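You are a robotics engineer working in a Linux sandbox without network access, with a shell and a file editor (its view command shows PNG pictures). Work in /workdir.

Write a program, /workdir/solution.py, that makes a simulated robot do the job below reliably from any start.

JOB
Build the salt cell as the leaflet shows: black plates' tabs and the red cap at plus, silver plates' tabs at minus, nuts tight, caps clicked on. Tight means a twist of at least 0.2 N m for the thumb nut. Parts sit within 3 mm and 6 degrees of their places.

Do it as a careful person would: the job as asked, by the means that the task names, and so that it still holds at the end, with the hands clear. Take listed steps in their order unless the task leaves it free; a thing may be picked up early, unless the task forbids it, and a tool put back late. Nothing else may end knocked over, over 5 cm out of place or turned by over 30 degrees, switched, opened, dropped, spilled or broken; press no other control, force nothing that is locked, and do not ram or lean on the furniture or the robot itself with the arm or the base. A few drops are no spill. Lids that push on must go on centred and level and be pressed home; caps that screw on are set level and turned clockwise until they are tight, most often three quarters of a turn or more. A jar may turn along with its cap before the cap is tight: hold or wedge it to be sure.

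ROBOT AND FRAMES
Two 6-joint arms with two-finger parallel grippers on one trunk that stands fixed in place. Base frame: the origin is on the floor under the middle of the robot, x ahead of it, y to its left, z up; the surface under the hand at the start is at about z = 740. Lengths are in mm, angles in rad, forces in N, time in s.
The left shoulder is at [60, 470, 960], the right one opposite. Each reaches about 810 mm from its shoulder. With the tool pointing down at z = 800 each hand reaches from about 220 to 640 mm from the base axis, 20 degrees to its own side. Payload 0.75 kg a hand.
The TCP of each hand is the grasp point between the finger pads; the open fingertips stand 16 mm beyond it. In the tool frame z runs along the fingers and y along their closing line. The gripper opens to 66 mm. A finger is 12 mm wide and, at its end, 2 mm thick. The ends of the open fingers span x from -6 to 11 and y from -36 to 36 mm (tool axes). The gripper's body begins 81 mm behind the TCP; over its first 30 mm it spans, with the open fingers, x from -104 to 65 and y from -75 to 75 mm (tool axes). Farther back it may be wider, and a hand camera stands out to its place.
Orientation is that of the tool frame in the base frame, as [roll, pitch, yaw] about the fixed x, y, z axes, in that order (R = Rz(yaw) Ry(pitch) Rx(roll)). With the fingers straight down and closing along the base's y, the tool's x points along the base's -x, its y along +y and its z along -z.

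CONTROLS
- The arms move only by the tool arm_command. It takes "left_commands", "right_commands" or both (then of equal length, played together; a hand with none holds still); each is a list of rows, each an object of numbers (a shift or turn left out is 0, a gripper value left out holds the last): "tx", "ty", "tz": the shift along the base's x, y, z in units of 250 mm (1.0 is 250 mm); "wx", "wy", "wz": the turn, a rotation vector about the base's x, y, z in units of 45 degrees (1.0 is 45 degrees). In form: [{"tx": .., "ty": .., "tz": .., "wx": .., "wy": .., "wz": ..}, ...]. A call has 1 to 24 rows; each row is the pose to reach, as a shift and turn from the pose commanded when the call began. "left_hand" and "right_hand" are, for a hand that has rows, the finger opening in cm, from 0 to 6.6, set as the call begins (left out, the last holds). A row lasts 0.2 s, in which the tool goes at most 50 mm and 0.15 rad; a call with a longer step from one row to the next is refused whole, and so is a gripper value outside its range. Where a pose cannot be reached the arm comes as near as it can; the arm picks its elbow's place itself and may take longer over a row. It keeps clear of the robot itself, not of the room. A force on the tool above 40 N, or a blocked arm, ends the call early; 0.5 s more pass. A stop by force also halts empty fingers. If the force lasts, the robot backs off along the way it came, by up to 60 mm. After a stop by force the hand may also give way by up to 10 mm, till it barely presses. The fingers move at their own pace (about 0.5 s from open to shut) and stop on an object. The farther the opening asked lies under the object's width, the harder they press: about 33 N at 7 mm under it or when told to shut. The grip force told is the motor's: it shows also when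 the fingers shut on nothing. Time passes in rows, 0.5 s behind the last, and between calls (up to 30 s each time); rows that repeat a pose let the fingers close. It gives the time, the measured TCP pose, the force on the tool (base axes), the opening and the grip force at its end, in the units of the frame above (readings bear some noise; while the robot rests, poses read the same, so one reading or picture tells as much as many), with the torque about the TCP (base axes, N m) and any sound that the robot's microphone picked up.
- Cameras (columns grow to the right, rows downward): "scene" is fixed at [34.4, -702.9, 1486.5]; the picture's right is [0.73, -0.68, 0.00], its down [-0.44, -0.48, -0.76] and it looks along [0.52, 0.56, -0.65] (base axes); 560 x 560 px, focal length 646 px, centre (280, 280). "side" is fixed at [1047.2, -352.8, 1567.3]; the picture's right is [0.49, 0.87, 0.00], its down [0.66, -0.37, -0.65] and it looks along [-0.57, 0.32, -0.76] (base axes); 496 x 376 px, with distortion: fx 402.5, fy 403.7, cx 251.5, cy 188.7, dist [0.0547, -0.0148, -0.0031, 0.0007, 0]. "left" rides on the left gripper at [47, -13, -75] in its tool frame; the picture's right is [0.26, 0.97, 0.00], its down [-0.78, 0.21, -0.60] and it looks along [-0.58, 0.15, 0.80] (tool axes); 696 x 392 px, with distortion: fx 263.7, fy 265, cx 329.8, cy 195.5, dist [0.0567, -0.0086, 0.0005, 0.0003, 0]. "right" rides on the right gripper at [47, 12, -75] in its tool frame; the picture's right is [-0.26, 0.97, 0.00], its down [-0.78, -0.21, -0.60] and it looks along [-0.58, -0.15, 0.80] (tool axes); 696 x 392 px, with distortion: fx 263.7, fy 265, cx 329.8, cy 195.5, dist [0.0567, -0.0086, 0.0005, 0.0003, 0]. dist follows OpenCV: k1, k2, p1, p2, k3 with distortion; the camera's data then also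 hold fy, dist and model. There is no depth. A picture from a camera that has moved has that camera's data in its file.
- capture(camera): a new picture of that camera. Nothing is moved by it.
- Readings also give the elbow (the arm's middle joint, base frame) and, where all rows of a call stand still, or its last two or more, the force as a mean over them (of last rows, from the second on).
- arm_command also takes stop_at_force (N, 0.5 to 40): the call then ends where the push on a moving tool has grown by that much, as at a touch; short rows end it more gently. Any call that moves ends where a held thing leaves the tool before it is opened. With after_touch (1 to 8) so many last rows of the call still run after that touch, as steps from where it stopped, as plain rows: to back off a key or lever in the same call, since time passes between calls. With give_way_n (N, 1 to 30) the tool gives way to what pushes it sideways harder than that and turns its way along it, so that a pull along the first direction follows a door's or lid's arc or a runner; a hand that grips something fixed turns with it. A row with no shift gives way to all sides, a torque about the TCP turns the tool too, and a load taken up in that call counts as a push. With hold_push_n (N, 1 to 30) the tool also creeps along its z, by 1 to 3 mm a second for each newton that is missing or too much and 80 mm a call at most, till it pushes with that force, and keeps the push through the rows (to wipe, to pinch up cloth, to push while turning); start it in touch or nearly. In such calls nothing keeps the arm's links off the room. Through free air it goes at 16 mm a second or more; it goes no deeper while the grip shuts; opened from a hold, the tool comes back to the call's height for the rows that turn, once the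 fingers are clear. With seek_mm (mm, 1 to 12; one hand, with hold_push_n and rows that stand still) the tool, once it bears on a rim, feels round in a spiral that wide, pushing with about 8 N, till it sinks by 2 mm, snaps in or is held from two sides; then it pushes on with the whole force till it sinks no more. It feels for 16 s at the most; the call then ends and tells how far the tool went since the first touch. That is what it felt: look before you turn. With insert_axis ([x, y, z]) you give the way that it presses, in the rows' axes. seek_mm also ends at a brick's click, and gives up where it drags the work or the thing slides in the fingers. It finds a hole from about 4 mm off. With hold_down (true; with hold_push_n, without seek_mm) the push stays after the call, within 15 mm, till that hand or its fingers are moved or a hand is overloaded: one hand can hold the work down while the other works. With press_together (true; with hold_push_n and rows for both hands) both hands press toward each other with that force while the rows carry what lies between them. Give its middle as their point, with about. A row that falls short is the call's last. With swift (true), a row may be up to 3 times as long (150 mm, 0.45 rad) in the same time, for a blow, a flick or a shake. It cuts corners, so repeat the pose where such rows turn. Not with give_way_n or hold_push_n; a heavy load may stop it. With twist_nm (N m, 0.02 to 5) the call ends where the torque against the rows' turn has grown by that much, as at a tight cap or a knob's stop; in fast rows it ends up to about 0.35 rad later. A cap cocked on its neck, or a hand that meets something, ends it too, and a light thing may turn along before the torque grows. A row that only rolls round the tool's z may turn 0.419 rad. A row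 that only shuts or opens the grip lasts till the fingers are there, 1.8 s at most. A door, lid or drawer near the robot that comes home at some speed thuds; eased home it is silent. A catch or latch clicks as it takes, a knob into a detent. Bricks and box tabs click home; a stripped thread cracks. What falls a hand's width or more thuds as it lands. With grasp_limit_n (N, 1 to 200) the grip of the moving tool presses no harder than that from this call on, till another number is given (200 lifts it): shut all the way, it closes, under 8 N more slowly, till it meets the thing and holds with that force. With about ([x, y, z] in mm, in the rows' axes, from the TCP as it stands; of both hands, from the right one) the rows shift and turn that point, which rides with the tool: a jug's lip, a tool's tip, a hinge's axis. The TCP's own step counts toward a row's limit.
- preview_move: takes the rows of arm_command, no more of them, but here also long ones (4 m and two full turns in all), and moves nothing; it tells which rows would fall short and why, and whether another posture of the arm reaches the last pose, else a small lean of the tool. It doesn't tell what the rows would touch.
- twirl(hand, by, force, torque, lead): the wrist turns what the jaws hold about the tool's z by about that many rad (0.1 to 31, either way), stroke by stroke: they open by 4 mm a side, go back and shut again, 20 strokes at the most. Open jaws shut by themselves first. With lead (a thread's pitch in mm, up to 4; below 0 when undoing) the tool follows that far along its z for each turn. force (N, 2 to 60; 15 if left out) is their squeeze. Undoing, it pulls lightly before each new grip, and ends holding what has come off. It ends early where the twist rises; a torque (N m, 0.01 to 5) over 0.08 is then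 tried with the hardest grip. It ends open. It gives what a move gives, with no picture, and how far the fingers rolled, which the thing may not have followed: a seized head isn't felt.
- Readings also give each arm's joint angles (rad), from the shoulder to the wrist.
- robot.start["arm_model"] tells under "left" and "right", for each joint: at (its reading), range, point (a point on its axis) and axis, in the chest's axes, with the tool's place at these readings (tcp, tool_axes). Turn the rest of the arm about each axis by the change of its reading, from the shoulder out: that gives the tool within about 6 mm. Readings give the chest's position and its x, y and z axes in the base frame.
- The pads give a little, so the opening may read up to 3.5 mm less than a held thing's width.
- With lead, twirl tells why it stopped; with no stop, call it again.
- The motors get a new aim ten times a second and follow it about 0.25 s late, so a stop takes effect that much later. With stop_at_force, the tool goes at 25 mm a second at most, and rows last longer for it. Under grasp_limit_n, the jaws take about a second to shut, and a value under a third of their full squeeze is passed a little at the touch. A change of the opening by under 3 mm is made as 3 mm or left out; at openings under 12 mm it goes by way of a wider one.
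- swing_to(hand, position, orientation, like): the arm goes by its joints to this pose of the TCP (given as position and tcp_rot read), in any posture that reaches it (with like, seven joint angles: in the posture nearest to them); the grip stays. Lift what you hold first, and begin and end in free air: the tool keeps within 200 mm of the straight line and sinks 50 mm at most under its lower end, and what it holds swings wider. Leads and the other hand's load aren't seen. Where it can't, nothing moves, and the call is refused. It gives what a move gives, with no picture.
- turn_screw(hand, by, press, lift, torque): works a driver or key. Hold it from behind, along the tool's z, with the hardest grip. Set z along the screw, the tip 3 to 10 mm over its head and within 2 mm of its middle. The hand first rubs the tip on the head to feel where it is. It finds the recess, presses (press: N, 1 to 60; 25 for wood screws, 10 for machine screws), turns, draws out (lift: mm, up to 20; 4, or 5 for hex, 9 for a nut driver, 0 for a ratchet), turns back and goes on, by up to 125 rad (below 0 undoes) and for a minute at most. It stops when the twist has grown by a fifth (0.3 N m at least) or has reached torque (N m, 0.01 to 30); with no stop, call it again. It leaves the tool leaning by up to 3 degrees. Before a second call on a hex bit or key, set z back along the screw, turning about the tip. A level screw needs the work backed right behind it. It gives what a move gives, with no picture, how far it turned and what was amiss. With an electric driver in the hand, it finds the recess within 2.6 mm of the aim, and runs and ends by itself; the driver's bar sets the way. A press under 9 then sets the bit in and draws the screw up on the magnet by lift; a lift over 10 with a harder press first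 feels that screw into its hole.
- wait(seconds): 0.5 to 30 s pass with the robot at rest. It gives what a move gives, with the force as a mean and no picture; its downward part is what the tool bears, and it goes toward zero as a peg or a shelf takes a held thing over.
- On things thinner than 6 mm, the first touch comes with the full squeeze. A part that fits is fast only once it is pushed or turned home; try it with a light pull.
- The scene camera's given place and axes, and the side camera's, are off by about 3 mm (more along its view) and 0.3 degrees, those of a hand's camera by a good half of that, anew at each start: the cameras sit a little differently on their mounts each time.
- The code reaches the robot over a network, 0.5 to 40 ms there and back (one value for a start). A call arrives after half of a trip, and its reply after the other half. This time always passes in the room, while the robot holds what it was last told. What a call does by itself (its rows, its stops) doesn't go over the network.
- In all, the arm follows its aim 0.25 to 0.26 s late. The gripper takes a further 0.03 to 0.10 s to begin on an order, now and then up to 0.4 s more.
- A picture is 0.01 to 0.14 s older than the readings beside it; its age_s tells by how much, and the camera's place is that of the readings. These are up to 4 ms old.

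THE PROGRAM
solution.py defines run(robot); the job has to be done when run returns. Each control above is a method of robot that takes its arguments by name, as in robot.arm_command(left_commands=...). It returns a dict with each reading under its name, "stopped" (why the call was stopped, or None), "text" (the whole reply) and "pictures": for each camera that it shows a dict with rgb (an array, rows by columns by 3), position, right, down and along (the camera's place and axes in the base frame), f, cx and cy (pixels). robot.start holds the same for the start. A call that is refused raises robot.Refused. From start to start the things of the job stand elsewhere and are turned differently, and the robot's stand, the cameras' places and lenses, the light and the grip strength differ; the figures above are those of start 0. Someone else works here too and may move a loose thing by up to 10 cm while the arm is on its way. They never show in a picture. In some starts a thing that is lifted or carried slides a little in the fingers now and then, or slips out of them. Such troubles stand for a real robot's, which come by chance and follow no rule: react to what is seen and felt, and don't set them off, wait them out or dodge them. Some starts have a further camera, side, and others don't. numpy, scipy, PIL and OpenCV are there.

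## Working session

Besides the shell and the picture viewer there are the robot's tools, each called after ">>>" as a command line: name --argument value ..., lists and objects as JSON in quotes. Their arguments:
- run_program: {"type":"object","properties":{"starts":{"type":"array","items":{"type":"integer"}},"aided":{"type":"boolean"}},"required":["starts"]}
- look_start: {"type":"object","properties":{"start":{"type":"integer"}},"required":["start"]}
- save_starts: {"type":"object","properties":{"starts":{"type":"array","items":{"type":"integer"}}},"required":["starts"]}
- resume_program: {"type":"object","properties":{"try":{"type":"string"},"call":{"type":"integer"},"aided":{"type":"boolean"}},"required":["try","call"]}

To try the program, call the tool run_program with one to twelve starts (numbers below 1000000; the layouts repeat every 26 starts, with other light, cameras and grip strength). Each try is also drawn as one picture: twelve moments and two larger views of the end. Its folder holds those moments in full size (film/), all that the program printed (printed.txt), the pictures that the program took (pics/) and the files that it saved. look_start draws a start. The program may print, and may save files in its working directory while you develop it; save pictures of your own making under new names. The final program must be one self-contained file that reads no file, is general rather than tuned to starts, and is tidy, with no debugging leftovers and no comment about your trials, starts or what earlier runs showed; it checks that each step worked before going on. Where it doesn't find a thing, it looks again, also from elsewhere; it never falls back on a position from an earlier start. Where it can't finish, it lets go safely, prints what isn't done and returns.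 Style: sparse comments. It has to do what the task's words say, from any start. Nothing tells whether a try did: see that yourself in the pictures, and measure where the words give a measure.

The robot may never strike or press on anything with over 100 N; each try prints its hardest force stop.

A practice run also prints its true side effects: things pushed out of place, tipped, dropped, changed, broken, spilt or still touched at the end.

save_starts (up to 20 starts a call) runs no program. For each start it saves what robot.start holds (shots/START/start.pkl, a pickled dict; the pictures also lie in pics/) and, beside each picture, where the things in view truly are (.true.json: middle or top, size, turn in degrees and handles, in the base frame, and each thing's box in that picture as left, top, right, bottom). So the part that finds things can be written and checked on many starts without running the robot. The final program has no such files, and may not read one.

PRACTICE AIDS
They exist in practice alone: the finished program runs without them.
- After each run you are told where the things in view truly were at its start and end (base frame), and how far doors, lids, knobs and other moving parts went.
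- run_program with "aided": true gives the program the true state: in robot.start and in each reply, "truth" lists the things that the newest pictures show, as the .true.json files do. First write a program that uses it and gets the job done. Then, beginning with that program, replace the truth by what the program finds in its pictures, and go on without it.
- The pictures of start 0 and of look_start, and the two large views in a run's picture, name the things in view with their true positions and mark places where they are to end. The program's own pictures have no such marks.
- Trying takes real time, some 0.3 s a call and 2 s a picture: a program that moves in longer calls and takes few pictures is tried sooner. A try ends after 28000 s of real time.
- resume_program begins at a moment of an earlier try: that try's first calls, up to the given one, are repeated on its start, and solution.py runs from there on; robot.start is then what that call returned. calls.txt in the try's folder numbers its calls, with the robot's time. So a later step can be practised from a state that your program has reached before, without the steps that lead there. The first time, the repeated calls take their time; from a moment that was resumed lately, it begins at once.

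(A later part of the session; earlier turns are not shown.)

>>> run_program --starts '[24,27,71,58,46,33,29,34,35,38,43,47]' --aided true

```text
start 24: the program ran to its end; ended at 1674 s after 1012 calls; force stops 0; side effects: none; picture: runs/043_start24/film.png
truly, at the start (base frame, mm): anode plate middle [647.0, 271.0, 755.0], turned 160.0 degrees; spacer ring middle [397.0, 1.0, 744.0], turned -57.0 degrees; spacer ring middle [435.0, -160.0, 744.0], turned -49.0 degrees; cathode plate middle [623.0, -277.0, 755.0], turned 179.0 degrees; spacer ring middle [323.0, 353.0, 744.0], turned 105.0 degrees; spacer ring middle [394.0, -42.0, 744.0], turned -175.0 degrees; anode plate middle [620.0, 196.0, 755.0], turned 160.0 degrees; spacer ring middle [378.0, 370.0, 744.0], turned 65.0 degrees; spacer ring middle [483.0, -529.0, 744.0], turned 141.0 degrees; cathode plate middle [622.0, -357.0, 755.0], turned 179.0 degrees; spacer ring middle [456.0, 162.0, 744.0], turned 107.0 degrees; spacer ring middle [386.0, -437.0, 744.0], turned -157.0 degrees; anode plate middle [592.0, 121.0, 755.0], turned 160.0 degrees; clamp bar middle [609.0, -437.0, 758.0], turned -1.0 degrees; thumb nut middle [392.0, -110.0, 747.0], turned 15.0 degrees; thumb nut middle [260.0, -160.0, 747.0], turned 0.0 degrees
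truly, at the end (base frame, mm): anode plate middle [550.0, -89.0, 809.0], turned -90.0 degrees; spacer ring middle [550.0, -60.0, 794.0], turned -93.0 degrees; spacer ring middle [550.0, -60.0, 784.0], turned -58.0 degrees; cathode plate middle [550.0, -89.0, 799.0], turned -90.0 degrees; spacer ring middle [550.0, -60.0, 804.0], turned 79.0 degrees; spacer ring middle [551.0, -140.0, 784.0], turned 177.0 degrees; anode plate middle [550.0, -89.0, 789.0], turned -90.0 degrees; spacer ring middle [551.0, -140.0, 804.0], turned 44.0 degrees; cathode plate middle [550.0, -88.0, 779.0], turned -90.0 degrees; spacer ring middle [551.0, -140.0, 794.0], turned 87.0 degrees; anode plate middle [550.0, -88.0, 769.0], turned -89.0 degrees; clamp bar middle [550.0, -100.0, 813.0], turned 90.0 degrees; thumb nut middle [551.0, -140.0, 825.0], turned -11.0 degrees; thumb nut middle [550.0, -60.0, 825.0], turned -73.0 degrees; red terminal cap middle [570.0, 21.0, 808.0], turned 121.0 degrees; black terminal cap middle [528.0, 21.0, 808.0], turned 175.0 degrees
  STOP 67 stopped in row 5 (right hand): the held thing left the tool; the commanded pose is now the measured one
67 TROUBLE the black plate slipped out of the fingers
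PROBE [-99. -54. -43.]
  STOP 826 stopped in row 5 (right hand): the held thing left the tool; the commanded pose is now the measured one
PROBE [-76. -49. -46.]
   980 heard snap
   1007 heard snap
real 3910 cpu 108 pics 171

start 27: the program ran to its end; ended at 1977 s after 1287 calls; force stops 0; side effects: none; picture: runs/043_start27/film.png
truly, at the start (base frame, mm): anode plate middle [610.0, 369.0, 755.0], turned -150.0 degrees; spacer ring middle [467.0, 43.0, 744.0], turned -86.0 degrees; spacer ring middle [433.0, -441.0, 744.0], turned -8.0 degrees; cathode plate middle [631.0, -220.0, 755.0], turned 180.0 degrees; spacer ring middle [354.0, 89.0, 744.0], turned -83.0 degrees; spacer ring middle [383.0, -47.0, 744.0], turned 24.0 degrees; anode plate middle [650.0, 299.0, 755.0], turned -150.0 degrees; spacer ring middle [357.0, 202.0, 744.0], turned 12.0 degrees; spacer ring middle [505.0, -369.0, 744.0], turned -164.0 degrees; cathode plate middle [631.0, -300.0, 755.0], turned 180.0 degrees; spacer ring middle [487.0, 206.0, 744.0], turned -178.0 degrees; spacer ring middle [460.0, -124.0, 744.0], turned -111.0 degrees; anode plate middle [691.0, 230.0, 755.0], turned -150.0 degrees; clamp bar middle [620.0, -380.0, 758.0], turned 0.0 degrees; thumb nut middle [385.0, -1.0, 747.0], turned -56.0 degrees; thumb nut middle [435.0, -35.0, 747.0], turned 47.0 degrees
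truly, at the end (base frame, mm): anode plate middle [599.0, -40.0, 809.0], turned -90.0 degrees; spacer ring middle [601.0, -91.0, 794.0], turned -100.0 degrees; cathode plate middle [600.0, -39.0, 799.0], turned -89.0 degrees; spacer ring middle [600.0, -10.0, 794.0], turned -84.0 degrees; anode plate middle [600.0, -39.0, 789.0], turned -89.0 degrees; spacer ring middle [601.0, -90.0, 804.0], turned -33.0 degrees; cathode plate middle [600.0, -39.0, 779.0], turned -89.0 degrees; spacer ring middle [600.0, -10.0, 804.0], turned 121.0 degrees; anode plate middle [600.0, -39.0, 769.0], turned -89.0 degrees; clamp bar middle [599.0, -50.0, 814.0], turned 91.0 degrees; thumb nut middle [600.0, -10.0, 825.0], turned -111.0 degrees; thumb nut middle [601.0, -90.0, 825.0], turned 61.0 degrees; red terminal cap middle [620.0, 71.0, 808.0], turned 114.0 degrees; black terminal cap middle [578.0, 71.0, 808.0], turned 106.0 degrees; plate rest middle [620.0, -300.0, 747.0], turned -90.0 degrees; plate rest middle [641.0, 294.0, 747.0], turned -60.0 degrees
PROBE [-85. -34. -19.]
PROBE [-98. -46. -33.]
  STOP 1205 stopped in row 2 (right hand): the held thing left the tool; the commanded pose is now the measured one
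   1236 heard snap
   1282 heard snap
real 5233 cpu 122 pics 191

start 71: the program ran to its end; ended at 2172 s after 1357 calls; force stops 0; side effects: none; picture: runs/043_start71/film.png
truly, at the start (base frame, mm): anode plate middle [697.0, 347.0, 755.0], turned 164.0 degrees; spacer ring middle [547.0, 237.0, 744.0], turned 20.0 degrees; spacer ring middle [379.0, -209.0, 744.0], turned -40.0 degrees; cathode plate middle [658.0, -255.0, 755.0], turned 176.0 degrees; spacer ring middle [505.0, 352.0, 744.0], turned 85.0 degrees; spacer ring middle [400.0, 48.0, 744.0], turned -70.0 degrees; anode plate middle [675.0, 270.0, 755.0], turned 164.0 degrees; spacer ring middle [420.0, 8.0, 744.0], turned -25.0 degrees; spacer ring middle [546.0, -301.0, 744.0], turned 73.0 degrees; cathode plate middle [653.0, -335.0, 755.0], turned 176.0 degrees; spacer ring middle [452.0, 190.0, 744.0], turned 8.0 degrees; spacer ring middle [480.0, -230.0, 744.0], turned 134.0 degrees; anode plate middle [653.0, 193.0, 755.0], turned 164.0 degrees; clamp bar middle [637.0, -414.0, 758.0], turned -4.0 degrees; thumb nut middle [515.0, -9.0, 747.0], turned -109.0 degrees; thumb nut middle [467.0, -83.0, 747.0], turned 32.0 degrees
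truly, at the end (base frame, mm): anode plate middle [598.0, -40.0, 809.0], turned -90.0 degrees; spacer ring middle [599.0, -10.0, 804.0], turned -38.0 degrees; spacer ring middle [599.0, -91.0, 774.0], turned -3.0 degrees; cathode plate middle [599.0, -40.0, 799.0], turned -90.0 degrees; spacer ring middle [599.0, -91.0, 804.0], turned -16.0 degrees; spacer ring middle [599.0, -11.0, 774.0], turned -59.0 degrees; anode plate middle [599.0, -39.0, 789.0], turned -90.0 degrees; spacer ring middle [599.0, -11.0, 794.0], turned -1.0 degrees; spacer ring middle [599.0, -91.0, 784.0], turned 122.0 degrees; cathode plate middle [599.0, -39.0, 779.0], turned -90.0 degrees; spacer ring middle [599.0, -90.0, 794.0], turned -2.0 degrees; spacer ring middle [599.0, -11.0, 784.0], turned -164.0 degrees; anode plate middle [599.0, -39.0, 769.0], turned -90.0 degrees; clamp bar middle [599.0, -50.0, 813.0], turned 90.0 degrees; thumb nut middle [599.0, -90.0, 825.0], turned -127.0 degrees; thumb nut middle [599.0, -10.0, 825.0], turned -17.0 degrees
  STOP 126 stopped in row 5 (right hand): the held thing left the tool; the commanded pose is now the measured one
126 TROUBLE the silver plate slipped out of the fingers
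337 TROUBLE the ring is not where it was
PROBE [-105.  -65.  -53.]
PROBE [-112.  -51.  -43.]
1276 TROUBLE the red cap is not where it was
   1313 heard snap
   1352 heard snap
real 5777 cpu 122 pics 195

start 58: the program ran to its end; ended at 2265 s after 1457 calls; force stops 1, the hardest at 40 N; side effects: none; picture: runs/043_start58/film.png
truly, at the start (base frame, mm): anode plate middle [687.0, 325.0, 755.0], turned 157.0 degrees; spacer ring middle [380.0, 361.0, 744.0], turned 149.0 degrees; spacer ring middle [669.0, -282.0, 744.0], turned 80.0 degrees; cathode plate middle [542.0, -260.0, 755.0], turned -174.0 degrees; spacer ring middle [469.0, 300.0, 744.0], turned 7.0 degrees; spacer ring middle [357.0, -263.0, 744.0], turned 38.0 degrees; anode plate middle [656.0, 251.0, 755.0], turned 157.0 degrees; spacer ring middle [449.0, 350.0, 744.0], turned -120.0 degrees; spacer ring middle [333.0, -70.0, 744.0], turned -131.0 degrees; cathode plate middle [550.0, -339.0, 755.0], turned -174.0 degrees; spacer ring middle [480.0, 240.0, 744.0], turned 160.0 degrees; spacer ring middle [466.0, -175.0, 744.0], turned -7.0 degrees; anode plate middle [625.0, 177.0, 755.0], turned 157.0 degrees; clamp bar middle [547.0, -420.0, 758.0], turned 6.0 degrees; thumb nut middle [419.0, -28.0, 747.0], turned 92.0 degrees; thumb nut middle [456.0, -124.0, 747.0], turned 137.0 degrees
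truly, at the end (base frame, mm): anode plate middle [600.0, -39.0, 808.0], turned -90.0 degrees; spacer ring middle [600.0, -9.0, 803.0], turned 122.0 degrees; spacer ring middle [600.0, -89.0, 783.0], turned 109.0 degrees; cathode plate middle [600.0, -38.0, 779.0], turned -90.0 degrees; spacer ring middle [601.0, -89.0, 793.0], turned -39.0 degrees; spacer ring middle [600.0, -89.0, 774.0], turned 88.0 degrees; anode plate middle [600.0, -38.0, 788.0], turned -90.0 degrees; spacer ring middle [600.0, -89.0, 803.0], turned 145.0 degrees; spacer ring middle [600.0, -9.0, 774.0], turned -58.0 degrees; cathode plate middle [600.0, -39.0, 798.0], turned -90.0 degrees; spacer ring middle [600.0, -9.0, 793.0], turned 148.0 degrees; spacer ring middle [600.0, -9.0, 783.0], turned 32.0 degrees; anode plate middle [600.0, -39.0, 769.0], turned -90.0 degrees; clamp bar middle [600.0, -49.0, 813.0], turned -90.0 degrees; thumb nut middle [600.0, -9.0, 825.0], turned -65.0 degrees; thumb nut middle [601.0, -89.0, 825.0], turned -70.0 degrees
149 TROUBLE the ring is not where it was
  STOP 393 stopped in row 4 (right hand): the force on the tool passed its limit at 40 N (the readings are from after the stop); the commanded pose is now the measured one
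PROBE [-82. -80. -80.]
PROBE [-86. -85. -84.]
1333 TROUBLE the red cap lies the other way round
1383 TROUBLE the red cap does not go on
   1413 heard snap
   1452 heard snap
real 6325 cpu 141 pics 231

start 46: the program ran to its end; ended at 1749 s after 1027 calls; force stops 0; side effects: none; picture: runs/043_start46/film.png
truly, at the start (base frame, mm): anode plate middle [544.0, 209.0, 755.0], turned -172.0 degrees; spacer ring middle [438.0, -267.0, 744.0], turned 119.0 degrees; spacer ring middle [357.0, -402.0, 744.0], turned -3.0 degrees; cathode plate middle [599.0, -395.0, 755.0], turned -179.0 degrees; spacer ring middle [436.0, -47.0, 744.0], turned -148.0 degrees; spacer ring middle [470.0, -391.0, 744.0], turned 155.0 degrees; anode plate middle [554.0, 129.0, 755.0], turned -172.0 degrees; spacer ring middle [712.0, 256.0, 744.0], turned -7.0 degrees; spacer ring middle [286.0, -204.0, 744.0], turned -127.0 degrees; cathode plate middle [600.0, -475.0, 755.0], turned -179.0 degrees; spacer ring middle [306.0, 226.0, 744.0], turned 146.0 degrees; spacer ring middle [487.0, -633.0, 744.0], turned -78.0 degrees; anode plate middle [565.0, 50.0, 755.0], turned -172.0 degrees; clamp bar middle [589.0, -555.0, 758.0], turned 1.0 degrees; thumb nut middle [451.0, -157.0, 747.0], turned -94.0 degrees; thumb nut middle [391.0, -274.0, 747.0], turned -54.0 degrees
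truly, at the end (base frame, mm): anode plate middle [549.0, -190.0, 809.0], turned -90.0 degrees; spacer ring middle [549.0, -241.0, 784.0], turned 131.0 degrees; spacer ring middle [550.0, -161.0, 774.0], turned -4.0 degrees; cathode plate middle [549.0, -191.0, 799.0], turned -91.0 degrees; spacer ring middle [549.0, -241.0, 794.0], turned -160.0 degrees; spacer ring middle [549.0, -161.0, 784.0], turned 180.0 degrees; anode plate middle [549.0, -189.0, 789.0], turned -90.0 degrees; spacer ring middle [549.0, -241.0, 804.0], turned -138.0 degrees; spacer ring middle [549.0, -241.0, 774.0], turned -151.0 degrees; cathode plate middle [550.0, -189.0, 779.0], turned -91.0 degrees; spacer ring middle [549.0, -161.0, 804.0], turned 81.0 degrees; spacer ring middle [549.0, -161.0, 794.0], turned -17.0 degrees; anode plate middle [549.0, -189.0, 769.0], turned -91.0 degrees; clamp bar middle [549.0, -202.0, 813.0], turned 90.0 degrees; thumb nut middle [549.0, -241.0, 825.0], turned -135.0 degrees; thumb nut middle [550.0, -161.0, 825.0], turned -64.0 degrees
  STOP 592 stopped in row 5 (right hand): the held thing left the tool; the commanded pose is now the measured one
PROBE [-94. -46. -28.]
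  STOP 845 stopped in row 5 (right hand): the held thing left the tool; the commanded pose is now the measured one
PROBE [-81. -36. -23.]
   982 heard snap
   1022 heard snap
real 4026 cpu 105 pics 183

start 33: the program ran to its end; ended at 1668 s after 993 calls; force stops 0; side effects: none; picture: runs/043_start33/film.png
truly, at the start (base frame, mm): anode plate middle [590.0, 226.0, 755.0], turned -174.0 degrees; spacer ring middle [375.0, -15.0, 744.0], turned 43.0 degrees; spacer ring middle [580.0, -508.0, 744.0], turned 58.0 degrees; cathode plate middle [695.0, -354.0, 755.0], turned -169.0 degrees; spacer ring middle [478.0, 100.0, 744.0], turned 4.0 degrees; spacer ring middle [434.0, -501.0, 744.0], turned 39.0 degrees; anode plate middle [598.0, 146.0, 755.0], turned -174.0 degrees; spacer ring middle [379.0, 215.0, 744.0], turned 123.0 degrees; spacer ring middle [349.0, -106.0, 744.0], turned 163.0 degrees; cathode plate middle [711.0, -432.0, 755.0], turned -169.0 degrees; spacer ring middle [359.0, 90.0, 744.0], turned -49.0 degrees; spacer ring middle [439.0, -188.0, 744.0], turned -49.0 degrees; anode plate middle [607.0, 67.0, 755.0], turned -174.0 degrees; clamp bar middle [716.0, -513.0, 758.0], turned 11.0 degrees; thumb nut middle [343.0, -215.0, 747.0], turned -107.0 degrees; thumb nut middle [399.0, -336.0, 747.0], turned -29.0 degrees
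truly, at the end (base frame, mm): anode plate middle [549.0, -189.0, 809.0], turned -90.0 degrees; spacer ring middle [549.0, -160.0, 794.0], turned 22.0 degrees; spacer ring middle [550.0, -240.0, 784.0], turned 94.0 degrees; cathode plate middle [549.0, -189.0, 799.0], turned -90.0 degrees; spacer ring middle [549.0, -160.0, 804.0], turned -27.0 degrees; spacer ring middle [549.0, -160.0, 774.0], turned 63.0 degrees; anode plate middle [549.0, -189.0, 789.0], turned -90.0 degrees; spacer ring middle [549.0, -240.0, 774.0], turned 163.0 degrees; cathode plate middle [550.0, -188.0, 779.0], turned -90.0 degrees; spacer ring middle [550.0, -240.0, 794.0], turned -70.0 degrees; spacer ring middle [550.0, -160.0, 784.0], turned -47.0 degrees; anode plate middle [550.0, -189.0, 769.0], turned -90.0 degrees; clamp bar middle [549.0, -200.0, 813.0], turned 90.0 degrees; thumb nut middle [550.0, -240.0, 825.0], turned -149.0 degrees; thumb nut middle [550.0, -160.0, 825.0], turned -47.0 degrees; red terminal cap middle [570.0, -78.0, 808.0], turned -175.0 degrees
PROBE [-112.  -48.  -48.]
PROBE [-126.  -67.  -57.]
909 TROUBLE the red cap lies the other way round
   949 heard snap
   988 heard snap
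real 3942 cpu 105 pics 173

start 29: the program ran to its end; ended at 1782 s after 1049 calls; force stops 0; side effects: none; picture: runs/043_start29/film.png
truly, at the start (base frame, mm): anode plate middle [488.0, 277.0, 755.0], turned -178.0 degrees; spacer ring middle [349.0, 96.0, 744.0], turned 113.0 degrees; spacer ring middle [484.0, -299.0, 744.0], turned 81.0 degrees; cathode plate middle [595.0, -354.0, 755.0], turned -176.0 degrees; spacer ring middle [411.0, -91.0, 744.0], turned 107.0 degrees; spacer ring middle [454.0, -384.0, 744.0], turned 138.0 degrees; anode plate middle [491.0, 197.0, 755.0], turned -178.0 degrees; spacer ring middle [618.0, 96.0, 744.0], turned -90.0 degrees; spacer ring middle [632.0, -157.0, 744.0], turned 120.0 degrees; cathode plate middle [600.0, -434.0, 755.0], turned -176.0 degrees; spacer ring middle [651.0, -112.0, 744.0], turned -40.0 degrees; spacer ring middle [275.0, -324.0, 744.0], turned 117.0 degrees; anode plate middle [494.0, 117.0, 755.0], turned -178.0 degrees; clamp bar middle [594.0, -515.0, 758.0], turned 4.0 degrees; thumb nut middle [452.0, -180.0, 747.0], turned 120.0 degrees; thumb nut middle [424.0, -270.0, 747.0], turned -108.0 degrees
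truly, at the end (base frame, mm): anode plate middle [549.0, -141.0, 809.0], turned -91.0 degrees; spacer ring middle [549.0, -111.0, 804.0], turned 88.0 degrees; spacer ring middle [549.0, -191.0, 784.0], turned 105.0 degrees; cathode plate middle [550.0, -140.0, 779.0], turned -91.0 degrees; spacer ring middle [549.0, -191.0, 794.0], turned 91.0 degrees; spacer ring middle [549.0, -191.0, 774.0], turned 147.0 degrees; anode plate middle [549.0, -140.0, 789.0], turned -91.0 degrees; spacer ring middle [549.0, -191.0, 804.0], turned -102.0 degrees; spacer ring middle [549.0, -111.0, 784.0], turned 164.0 degrees; cathode plate middle [549.0, -141.0, 799.0], turned -91.0 degrees; spacer ring middle [550.0, -111.0, 794.0], turned -11.0 degrees; anode plate middle [550.0, -139.0, 769.0], turned -90.0 degrees; clamp bar middle [549.0, -152.0, 813.0], turned 90.0 degrees; thumb nut middle [549.0, -191.0, 825.0], turned 70.0 degrees; thumb nut middle [550.0, -111.0, 825.0], turned -128.0 degrees; red terminal cap middle [571.0, -30.0, 808.0], turned -173.0 degrees
136 TROUBLE the ring is not where it was
  STOP 423 stopped in row 5 (right hand): the held thing left the tool; the commanded pose is now the measured one
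423 TROUBLE the bar slipped out of the fingers
  STOP 589 stopped in row 4 (right hand): the held thing left the tool; the commanded pose is now the measured one
PROBE [-108.  -55.  -45.]
PROBE [-98. -53. -42.]
   996 heard snap
1004 TROUBLE the black cap is not where it was
1008 TROUBLE the black cap lies the other way round
   1044 heard snap
real 4117 cpu 117 pics 190

start 34: the program ran to its end; ended at 1705 s after 1006 calls; force stops 0; side effects: none; picture: runs/043_start34/film.png
truly, at the start (base frame, mm): anode plate middle [662.0, 304.0, 755.0], turned 169.0 degrees; spacer ring middle [446.0, 278.0, 744.0], turned -170.0 degrees; spacer ring middle [399.0, -203.0, 744.0], turned 156.0 degrees; cathode plate middle [577.0, -295.0, 755.0], turned -180.0 degrees; spacer ring middle [395.0, 217.0, 744.0], turned 75.0 degrees; spacer ring middle [357.0, -24.0, 744.0], turned -125.0 degrees; anode plate middle [647.0, 225.0, 755.0], turned 169.0 degrees; spacer ring middle [464.0, -75.0, 744.0], turned -164.0 degrees; spacer ring middle [402.0, -415.0, 744.0], turned 164.0 degrees; cathode plate middle [577.0, -375.0, 755.0], turned -180.0 degrees; spacer ring middle [462.0, 367.0, 744.0], turned -133.0 degrees; spacer ring middle [356.0, -356.0, 744.0], turned 78.0 degrees; anode plate middle [631.0, 147.0, 755.0], turned 169.0 degrees; clamp bar middle [566.0, -456.0, 758.0], turned 0.0 degrees; thumb nut middle [385.0, 19.0, 747.0], turned -9.0 degrees; thumb nut middle [432.0, -268.0, 747.0], turned 124.0 degrees
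truly, at the end (base frame, mm): anode plate middle [549.0, -89.0, 809.0], turned -90.0 degrees; spacer ring middle [549.0, -60.0, 804.0], turned -170.0 degrees; spacer ring middle [550.0, -59.0, 784.0], turned -170.0 degrees; cathode plate middle [550.0, -88.0, 779.0], turned -90.0 degrees; spacer ring middle [550.0, -140.0, 794.0], turned 63.0 degrees; anode plate middle [549.0, -89.0, 789.0], turned -89.0 degrees; spacer ring middle [550.0, -60.0, 794.0], turned -157.0 degrees; spacer ring middle [550.0, -140.0, 774.0], turned -149.0 degrees; cathode plate middle [549.0, -89.0, 799.0], turned -90.0 degrees; spacer ring middle [550.0, -140.0, 804.0], turned -146.0 degrees; spacer ring middle [550.0, -59.0, 774.0], turned 149.0 degrees; anode plate middle [550.0, -88.0, 769.0], turned -90.0 degrees; clamp bar middle [549.0, -99.0, 813.0], turned 91.0 degrees; thumb nut middle [550.0, -140.0, 825.0], turned -34.0 degrees; thumb nut middle [550.0, -60.0, 825.0], turned 89.0 degrees; red terminal cap middle [570.0, 21.0, 808.0], turned 104.0 degrees
PROBE [-77. -50. -32.]
  STOP 830 stopped in row 3 (right hand): the held thing left the tool; the commanded pose is now the measured one
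PROBE [-109.  -43.  -36.]
   972 heard snap
   1001 heard snap
real 4122 cpu 101 pics 165

start 35: the program ran to its end; ended at 1722 s after 1079 calls; force stops 0; side effects: none; picture: runs/043_start35/film.png
truly, at the start (base frame, mm): anode plate middle [599.0, 345.0, 755.0], turned 156.0 degrees; spacer ring middle [338.0, 20.0, 744.0], turned 115.0 degrees; spacer ring middle [351.0, -320.0, 744.0], turned 10.0 degrees; cathode plate middle [581.0, -270.0, 755.0], turned 180.0 degrees; spacer ring middle [395.0, 184.0, 744.0], turned 65.0 degrees; spacer ring middle [371.0, -443.0, 744.0], turned 179.0 degrees; anode plate middle [566.0, 271.0, 755.0], turned 156.0 degrees; spacer ring middle [382.0, 230.0, 744.0], turned 169.0 degrees; spacer ring middle [528.0, -547.0, 744.0], turned -57.0 degrees; cathode plate middle [581.0, -350.0, 755.0], turned 180.0 degrees; spacer ring middle [641.0, 94.0, 744.0], turned -16.0 degrees; spacer ring middle [418.0, -179.0, 744.0], turned -144.0 degrees; anode plate middle [534.0, 198.0, 755.0], turned 156.0 degrees; clamp bar middle [570.0, -430.0, 758.0], turned 0.0 degrees; thumb nut middle [414.0, -104.0, 747.0], turned -18.0 degrees; thumb nut middle [360.0, -156.0, 747.0], turned 171.0 degrees
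truly, at the end (base frame, mm): anode plate middle [550.0, -90.0, 808.0], turned -90.0 degrees; spacer ring middle [551.0, -62.0, 793.0], turned 65.0 degrees; spacer ring middle [551.0, -142.0, 774.0], turned 22.0 degrees; cathode plate middle [550.0, -90.0, 779.0], turned -90.0 degrees; spacer ring middle [551.0, -141.0, 793.0], turned 28.0 degrees; spacer ring middle [551.0, -61.0, 774.0], turned -86.0 degrees; anode plate middle [551.0, -90.0, 788.0], turned -90.0 degrees; spacer ring middle [550.0, -61.0, 803.0], turned 153.0 degrees; spacer ring middle [551.0, -141.0, 783.0], turned -2.0 degrees; cathode plate middle [550.0, -90.0, 798.0], turned -90.0 degrees; spacer ring middle [551.0, -61.0, 783.0], turned -168.0 degrees; anode plate middle [551.0, -91.0, 769.0], turned -90.0 degrees; clamp bar middle [550.0, -101.0, 813.0], turned 90.0 degrees; thumb nut middle [551.0, -141.0, 825.0], turned -164.0 degrees; thumb nut middle [551.0, -61.0, 825.0], turned 6.0 degrees; red terminal cap middle [572.0, 20.0, 808.0], turned 100.0 degrees
  STOP 64 stopped in row 14 (left hand): the held thing left the tool; the commanded pose is now the measured one
64 TROUBLE the black plate slipped out of the fingers
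263 TROUBLE the ring is not where it was
  STOP 587 stopped in row 4 (right hand): the held thing left the tool; the commanded pose is now the measured one
PROBE [-113. -112.  -80.]
  STOP 877 stopped in row 4 (right hand): the held thing left the tool; the commanded pose is now the measured one
PROBE [-87. -86. -74.]
   1034 heard snap
   1074 heard snap
real 4613 cpu 106 pics 175

start 38: the program ran to its end; ended at 1674 s after 997 calls; force stops 0; side effects: none; picture: runs/043_start38/film.png
truly, at the start (base frame, mm): anode plate middle [614.0, 295.0, 755.0], turned -170.0 degrees; spacer ring middle [548.0, 374.0, 744.0], turned 122.0 degrees; spacer ring middle [416.0, -342.0, 744.0], turned -16.0 degrees; cathode plate middle [526.0, -291.0, 755.0], turned -177.0 degrees; spacer ring middle [378.0, 199.0, 744.0], turned -145.0 degrees; spacer ring middle [275.0, -215.0, 744.0], turned -152.0 degrees; anode plate middle [629.0, 216.0, 755.0], turned -170.0 degrees; spacer ring middle [479.0, 220.0, 744.0], turned 175.0 degrees; spacer ring middle [413.0, -163.0, 744.0], turned -92.0 degrees; cathode plate middle [531.0, -371.0, 755.0], turned -177.0 degrees; spacer ring middle [432.0, 11.0, 744.0], turned -30.0 degrees; spacer ring middle [312.0, -393.0, 744.0], turned 138.0 degrees; anode plate middle [643.0, 137.0, 755.0], turned -170.0 degrees; clamp bar middle [524.0, -451.0, 758.0], turned 3.0 degrees; thumb nut middle [447.0, -39.0, 747.0], turned -100.0 degrees; thumb nut middle [421.0, -104.0, 747.0], turned 127.0 degrees
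truly, at the end (base frame, mm): anode plate middle [550.0, -91.0, 809.0], turned -90.0 degrees; spacer ring middle [550.0, -141.0, 804.0], turned 35.0 degrees; spacer ring middle [550.0, -61.0, 784.0], turned -25.0 degrees; cathode plate middle [550.0, -90.0, 779.0], turned -89.0 degrees; spacer ring middle [550.0, -141.0, 794.0], turned 177.0 degrees; spacer ring middle [551.0, -141.0, 774.0], turned -92.0 degrees; anode plate middle [550.0, -90.0, 789.0], turned -89.0 degrees; spacer ring middle [550.0, -60.0, 804.0], turned 120.0 degrees; spacer ring middle [551.0, -141.0, 784.0], turned -93.0 degrees; cathode plate middle [550.0, -90.0, 799.0], turned -90.0 degrees; spacer ring middle [550.0, -61.0, 794.0], turned -53.0 degrees; spacer ring middle [550.0, -61.0, 774.0], turned -133.0 degrees; anode plate middle [551.0, -90.0, 769.0], turned -90.0 degrees; clamp bar middle [550.0, -100.0, 813.0], turned 90.0 degrees; thumb nut middle [551.0, -141.0, 825.0], turned -107.0 degrees; thumb nut middle [550.0, -61.0, 825.0], turned 100.0 degrees
  STOP 32 stopped in row 5 (right hand): the held thing left the tool; the commanded pose is now the measured one
32 TROUBLE the bar slipped out of the fingers
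   103 right hand out of reach, approached as far as the arm can row 2 (row 2: the arm would meet the robot's body; short by 4.0 mm and 0.0 rad)
  STOP 202 stopped in row 6 (right hand): the held thing left the tool; the commanded pose is now the measured one
202 TROUBLE the black plate slipped out of the fingers
246 TROUBLE the ring is not where it was
  STOP 564 stopped in row 4 (right hand): the held thing left the tool; the commanded pose is now the measured one
PROBE [-109.  -49.  -35.]
PROBE [-87. -50. -31.]
   951 heard snap
   992 heard snap
real 3951 cpu 109 pics 170

start 43: the program ran to its end; ended at 1708 s after 1016 calls; force stops 0; side effects: none; picture: runs/043_start43/film.png
truly, at the start (base frame, mm): anode plate middle [610.0, 299.0, 755.0], turned -169.0 degrees; spacer ring middle [435.0, 237.0, 744.0], turned 117.0 degrees; spacer ring middle [456.0, -330.0, 744.0], turned -174.0 degrees; cathode plate middle [618.0, -304.0, 755.0], turned 170.0 degrees; spacer ring middle [469.0, -5.0, 744.0], turned 135.0 degrees; spacer ring middle [327.0, -371.0, 744.0], turned 19.0 degrees; anode plate middle [625.0, 220.0, 755.0], turned -169.0 degrees; spacer ring middle [478.0, 254.0, 744.0], turned -162.0 degrees; spacer ring middle [433.0, -247.0, 744.0], turned -73.0 degrees; cathode plate middle [603.0, -383.0, 755.0], turned 170.0 degrees; spacer ring middle [415.0, 386.0, 744.0], turned -98.0 degrees; spacer ring middle [454.0, -167.0, 744.0], turned -142.0 degrees; anode plate middle [641.0, 142.0, 755.0], turned -169.0 degrees; clamp bar middle [578.0, -460.0, 758.0], turned -10.0 degrees; thumb nut middle [445.0, -123.0, 747.0], turned 36.0 degrees; thumb nut middle [370.0, -168.0, 747.0], turned -149.0 degrees
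truly, at the end (base frame, mm): anode plate middle [549.0, -89.0, 809.0], turned -90.0 degrees; spacer ring middle [549.0, -139.0, 794.0], turned 83.0 degrees; spacer ring middle [549.0, -139.0, 774.0], turned -152.0 degrees; cathode plate middle [549.0, -89.0, 799.0], turned -90.0 degrees; spacer ring middle [549.0, -59.0, 794.0], turned 157.0 degrees; spacer ring middle [550.0, -59.0, 774.0], turned 100.0 degrees; anode plate middle [549.0, -89.0, 789.0], turned -90.0 degrees; spacer ring middle [549.0, -59.0, 804.0], turned 174.0 degrees; spacer ring middle [549.0, -59.0, 784.0], turned -39.0 degrees; cathode plate middle [549.0, -89.0, 779.0], turned -90.0 degrees; spacer ring middle [549.0, -139.0, 784.0], turned -98.0 degrees; anode plate middle [549.0, -89.0, 769.0], turned -90.0 degrees; clamp bar middle [549.0, -100.0, 813.0], turned 90.0 degrees; thumb nut middle [550.0, -139.0, 825.0], turned 17.0 degrees; thumb nut middle [549.0, -59.0, 825.0], turned 166.0 degrees; red terminal cap middle [570.0, 22.0, 808.0], turned 101.0 degrees
  STOP 194 stopped in row 5 (left hand): the held thing left the tool; the commanded pose is now the measured one
194 TROUBLE the black plate slipped out of the fingers
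306 TROUBLE the ring is not where it was
PROBE [-87. -49. -33.]
PROBE [-94. -40. -31.]
   972 heard snap
979 TROUBLE the black cap is not where it was
   1011 heard snap
real 4002 cpu 112 pics 174

start 47: the program ran to its end; ended at 799 s after 349 calls; force stops 0; side effects: none; picture: runs/043_start47/film.png
truly, at the start (base frame, mm): anode plate middle [600.0, 255.0, 755.0], turned 179.0 degrees; spacer ring middle [654.0, -141.0, 744.0], turned 19.0 degrees; spacer ring middle [352.0, -294.0, 744.0], turned -133.0 degrees; cathode plate middle [593.0, -336.0, 755.0], turned 178.0 degrees; spacer ring middle [370.0, 198.0, 744.0], turned 149.0 degrees; spacer ring middle [686.0, -207.0, 744.0], turned 15.0 degrees; anode plate middle [598.0, 175.0, 755.0], turned 179.0 degrees; spacer ring middle [463.0, 139.0, 744.0], turned -80.0 degrees; spacer ring middle [393.0, -314.0, 744.0], turned 81.0 degrees; cathode plate middle [591.0, -416.0, 755.0], turned 178.0 degrees; spacer ring middle [608.0, 353.0, 744.0], turned 97.0 degrees; spacer ring middle [734.0, -497.0, 744.0], turned 103.0 degrees; anode plate middle [596.0, 95.0, 755.0], turned 179.0 degrees; clamp bar middle [578.0, -496.0, 758.0], turned -2.0 degrees; thumb nut middle [424.0, -110.0, 747.0], turned 72.0 degrees; thumb nut middle [417.0, -207.0, 747.0], turned -159.0 degrees
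truly, at the end (base frame, mm): anode plate middle [600.0, 255.0, 755.0], turned 179.0 degrees; spacer ring middle [551.0, -190.0, 784.0], turned -15.0 degrees; spacer ring middle [551.0, -110.0, 774.0], turned -161.0 degrees; cathode plate middle [552.0, -137.0, 779.0], turned -90.0 degrees; spacer ring middle [370.0, 198.0, 744.0], turned 149.0 degrees; spacer ring middle [551.0, -110.0, 784.0], turned -59.0 degrees; anode plate middle [551.0, -139.0, 789.0], turned -90.0 degrees; spacer ring middle [551.0, -190.0, 794.0], turned -114.0 degrees; spacer ring middle [551.0, -189.0, 774.0], turned 88.0 degrees; cathode plate middle [270.0, 142.0, 749.0], turned -129.0 degrees; spacer ring middle [608.0, 353.0, 744.0], turned 97.0 degrees; spacer ring middle [551.0, -109.0, 794.0], turned 167.0 degrees; anode plate middle [551.0, -138.0, 769.0], turned -90.0 degrees; clamp bar middle [265.0, 137.0, 744.0], turned 91.0 degrees; thumb nut middle [424.0, -110.0, 747.0], turned 72.0 degrees; thumb nut middle [417.0, -207.0, 747.0], turned -159.0 degrees
  STOP 323 stopped in row 6 (right hand): the held thing left the tool; the commanded pose is now the measured one
323 TROUBLE the silver plate slipped out of the fingers
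328 TROUBLE the silver plate is out of reach
330 TROUBLE the silver plate is out of reach
332 TROUBLE the silver plate is out of reach
334 TROUBLE the silver plate is out of reach
336 TROUBLE the silver plate is out of reach
338 TROUBLE the silver plate is out of reach
340 TROUBLE the silver plate is out of reach
342 TROUBLE the silver plate is out of reach
344 TROUBLE the silver plate is out of reach
346 TROUBLE the silver plate is out of reach
348 TROUBLE the silver plate is out of reach
Stopped, since the silver plate is out of reach. Not done: silver plate, ring, ring, black plate, bar, nut, nut, red cap, black cap
real 1215 cpu 267 pics 109
```

```bash
cd /workdir/runs; for r in 24 27 58 35 46; do echo == $r; grep -E "PROBE|RAMP" 043_start$r/log.txt | cut -c16-170; done; tail -32 043_start47/log.txt | head -16 | cut -c1-170; ls 043_start47/*.pkl
```

```text
== 24
PROBE right S 60 tilt 35 undone, 5 N, 12 N: [-99. -54. -43.]
RAMP -92:-0.24 -87:-0.14 -81:-0.10 -74:-0.16 -69:-0.14 -63:-0.13 -57:-0.15 -51:-0.06 -45:-0.09 -39:-0.06
RAMP -39:0.02 -39:-0.03 -35:0.13 -30:0.18 -24:0.17 -19:0.25 -14:0.30 -9:0.34 -4:0.45 -4:0.36
RAMP -3:0.50 -1:0.36 -1:0.29 0:0.25 0:0.15 0:0.01 0:-0.03 0:-0.20 0:0.15 1:0.42
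PROBE right S 60 tilt 30 undone, 5 N, 12 N: [-76. -49. -46.]
RAMP -100:-0.18 -94:-0.17 -89:-0.10 -83:-0.15 -77:-0.15 -71:-0.08 -66:-0.06 -61:-0.11 -61:-0.20 -58:-0.03
RAMP -53:-0.07 -48:-0.00 -48:-0.13 -48:-0.14 -44:-0.01 -39:0.09 -34:0.07 -28:0.14 -23:0.22 -17:0.31
RAMP -18:-0.13 -17:0.03 -15:0.33 -10:0.33 -5:0.38 -4:0.36 -4:0.31 -3:0.20 -3:0.09 -3:0.04
RAMP -3:0.24 -3:0.04 -3:-0.12 -3:-0.16 -3:0.24 -1:0.43 -1:0.34 0:0.29 0:0.18 0:0.01
== 27
PROBE right S 42 tilt 44 undone, 5 N, 12 N: [-85. -34. -19.]
RAMP -81:-0.17 -76:-0.04 -70:-0.07 -64:-0.09 -58:-0.18 -52:-0.17 -46:-0.12
RAMP -40:-0.15 -34:-0.04 -28:-0.07 -22:-0.11 -16:-0.07 -10:0.02 -4:-0.05
RAMP -4:0.08 -4:0.03 -4:0.03 -4:0.00 -4:-0.11 -4:-0.25 -3:0.17
PROBE right S 60 tilt 40 undone, 5 N, 12 N: [-98. -46. -33.]
RAMP -89:-0.19 -83:-0.14 -78:-0.08 -72:-0.16 -66:-0.05 -60:-0.17 -54:-0.09 -49:0.02 -43:-0.03 -37:-0.03
RAMP -37:-0.07 -37:-0.01 -34:0.01 -28:0.13 -23:0.05 -18:0.10 -13:0.20 -7:0.24 -6:0.29 -5:0.22
RAMP -5:0.37 -5:0.22 -4:0.15 -4:0.09 -4:-0.15
== 58
PROBE right S 42 tilt 45 undone, 5 N, 12 N: [-82. -80. -80.]
RAMP -122:-0.05 -118:-0.06 -112:-0.08 -106:-0.15 -101:0.08 -95:0.05 -89:0.08
RAMP -83:-0.04 -77:-0.03 -71:-0.10 -65:-0.11 -59:-0.04 -53:0.02 -48:0.17
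RAMP -42:-0.02 -36:0.03 -30:-0.03 -24:0.12 -18:0.10 -12:0.02 -6:0.11
RAMP -5:0.20 -5:0.12 -5:0.06 -5:0.01 -5:-0.14 -5:0.06 -2:0.20
PROBE right S 60 tilt 36 undone, 5 N, 12 N: [-86. -85. -84.]
RAMP -127:-0.01 -121:0.10 -115:0.04 -109:0.03 -103:0.10 -97:0.03 -92:0.05 -86:0.26 -80:0.10 -75:0.20
RAMP -75:-0.11 -75:0.01 -71:0.17 -65:0.24 -60:0.16 -54:0.26 -48:0.26 -43:0.16 -37:0.23 -31:0.51
RAMP -31:-0.13 -31:0.13 -27:0.35 -22:0.28 -16:0.25 -11:0.46 -5:0.36 -2:0.45 -1:0.35 -1:0.27
RAMP 0:0.38 0:0.32 0:0.17 1:0.11 1:-0.03 1:-0.12 1:-0.00 1:0.41 3:0.40 4:0.39
== 35
PROBE right S 60 tilt 35 undone, 5 N, 12 N: [-113. -112.  -80.]
RAMP -134:-0.05 -128:0.03 -128:-0.04 -128:-0.07 -127:-0.05 -121:0.03 -116:-0.02 -110:-0.01 -104:-0.06 -99:0.00
RAMP -99:-0.02 -99:-0.07 -95:-0.01 -89:0.15 -83:-0.01 -78:0.04 -72:0.15 -66:0.13 -61:0.13 -55:0.19
RAMP -55:-0.08 -55:-0.04 -52:0.11 -47:0.10 -41:0.18 -35:0.25 -30:0.24 -25:0.23 -19:0.23 -14:0.29
RAMP -14:-0.12 -14:0.09 -9:0.22 -5:0.23 -3:0.10 -3:0.20 -2:0.06 -2:-0.10 -2:-0.05 -2:0.15
PROBE right S 60 tilt 30 undone, 5 N, 12 N: [-87. -86. -74.]
RAMP -127:-0.13 -121:-0.02 -115:0.02 -109:-0.08 -104:0.08 -97:-0.00 -91:0.04 -86:0.04 -80:0.10 -74:0.05
RAMP -74:-0.09 -74:-0.03 -70:0.07 -65:0.11 -59:0.13 -54:0.14 -48:0.20 -42:0.24 -37:0.19 -31:0.26
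RAMP -31:-0.07 -31:-0.01 -27:0.18 -22:0.25 -16:0.24 -10:0.21 -5:0.28 -5:0.22 -5:0.19 -5:0.15
RAMP -4:0.17 -4:0.18 -4:0.06 -4:0.01 -4:-0.10 -4:-0.09 -4:0.23 2:0.32 7:0.32 8:0.26
== 46
PROBE right S 60 tilt 30 undone, 5 N, 12 N: [-94. -46. -28.]
RAMP -85:-0.06 -80:-0.05 -74:-0.14 -68:-0.06 -62:0.01 -56:-0.02 -51:0.07 -45:0.01 -39:0.06 -34:0.06
RAMP -34:-0.07 -34:-0.02 -31:0.14 -25:0.17 -20:0.18 -15:0.25 -10:0.28 -7:0.33 -7:0.20 -6:0.18
RAMP -6:0.41 -5:0.21 -5:0.20 -5:0.10 -5:0.00 -5:-0.17 -5:-0.06 -5:0.28 -5:0.28 -4:0.21
PROBE right S 60 tilt 30 undone, 5 N, 12 N: [-81. -36. -23.]
RAMP -74:-0.14 -68:-0.04 -62:-0.09 -56:-0.09 -50:-0.08 -44:-0.04 -39:0.01 -33:0.05 -27:0.05 -21:0.09
RAMP -21:-0.10 -21:-0.05 -18:0.13 -13:0.21 -7:0.21 -2:0.25 -1:0.26 -1:0.25 -1:0.13 -1:0.12
RAMP 0:0.18 0:0.07 0:-0.06 0:-0.08 0:-0.20 0:0.22 4:0.40 5:0.24 5:0.16 5:0.18
 301  530 p92 low [  0.03 -39.88  54.64]
 304  534 p93 confirm ring 46 1.0 [ -0.28 -40.67  50.09]
 304  534 p93 PICK right silver plate [ 588. -413.  754.] -> [269. 140. 748.] cost 4.9 tilt 22 under
 308  544 p94 down -0.3 [-1.11  0.78 -0.25]
 310  547 p94 held 49.4 [-0.8  -0.   -0.09 -0.   -0.1   0.  ]
 316  558 p96 PICK right silver plate [268. 139. 748.] -> [ 558. -146.  799.] cost 0.6 tilt 28 top
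 320  567 p97 down 0.2 [ 0.06 -0.52  0.2 ]
 322  570 p97 held 49.4 [-1.68 -0.    0.42  0.   -0.22 -0.  ]
 323  572 p97 TROUBLE the silver plate slipped out of the fingers
 325  574 p98 det silver plate 0.50 0.75 [268. 136. 749.]
 327  577 p99 det silver plate 0.70 0.96 [268. 137. 748.]
 328  603 p99 TROUBLE the silver plate is out of reach
 330  609 p100 det silver plate 0.75 1.00 [268. 137. 749.]
 330  609 p100 TROUBLE the silver plate is out of reach
 332  631 p101 det silver plate 0.74 1.00 [268. 137. 749.]
 332  631 p101 TROUBLE the silver plate is out of reach
043_start47/cal.pkl
043_start47/tr323.pkl
043_start47/tr328.pkl
043_start47/tr330.pkl
043_start47/tr332.pkl
043_start47/tr334.pkl
043_start47/tr336.pkl
043_start47/tr338.pkl
043_start47/tr340.pkl
043_start47/tr342.pkl
043_start47/tr344.pkl
043_start47/tr346.pkl
```

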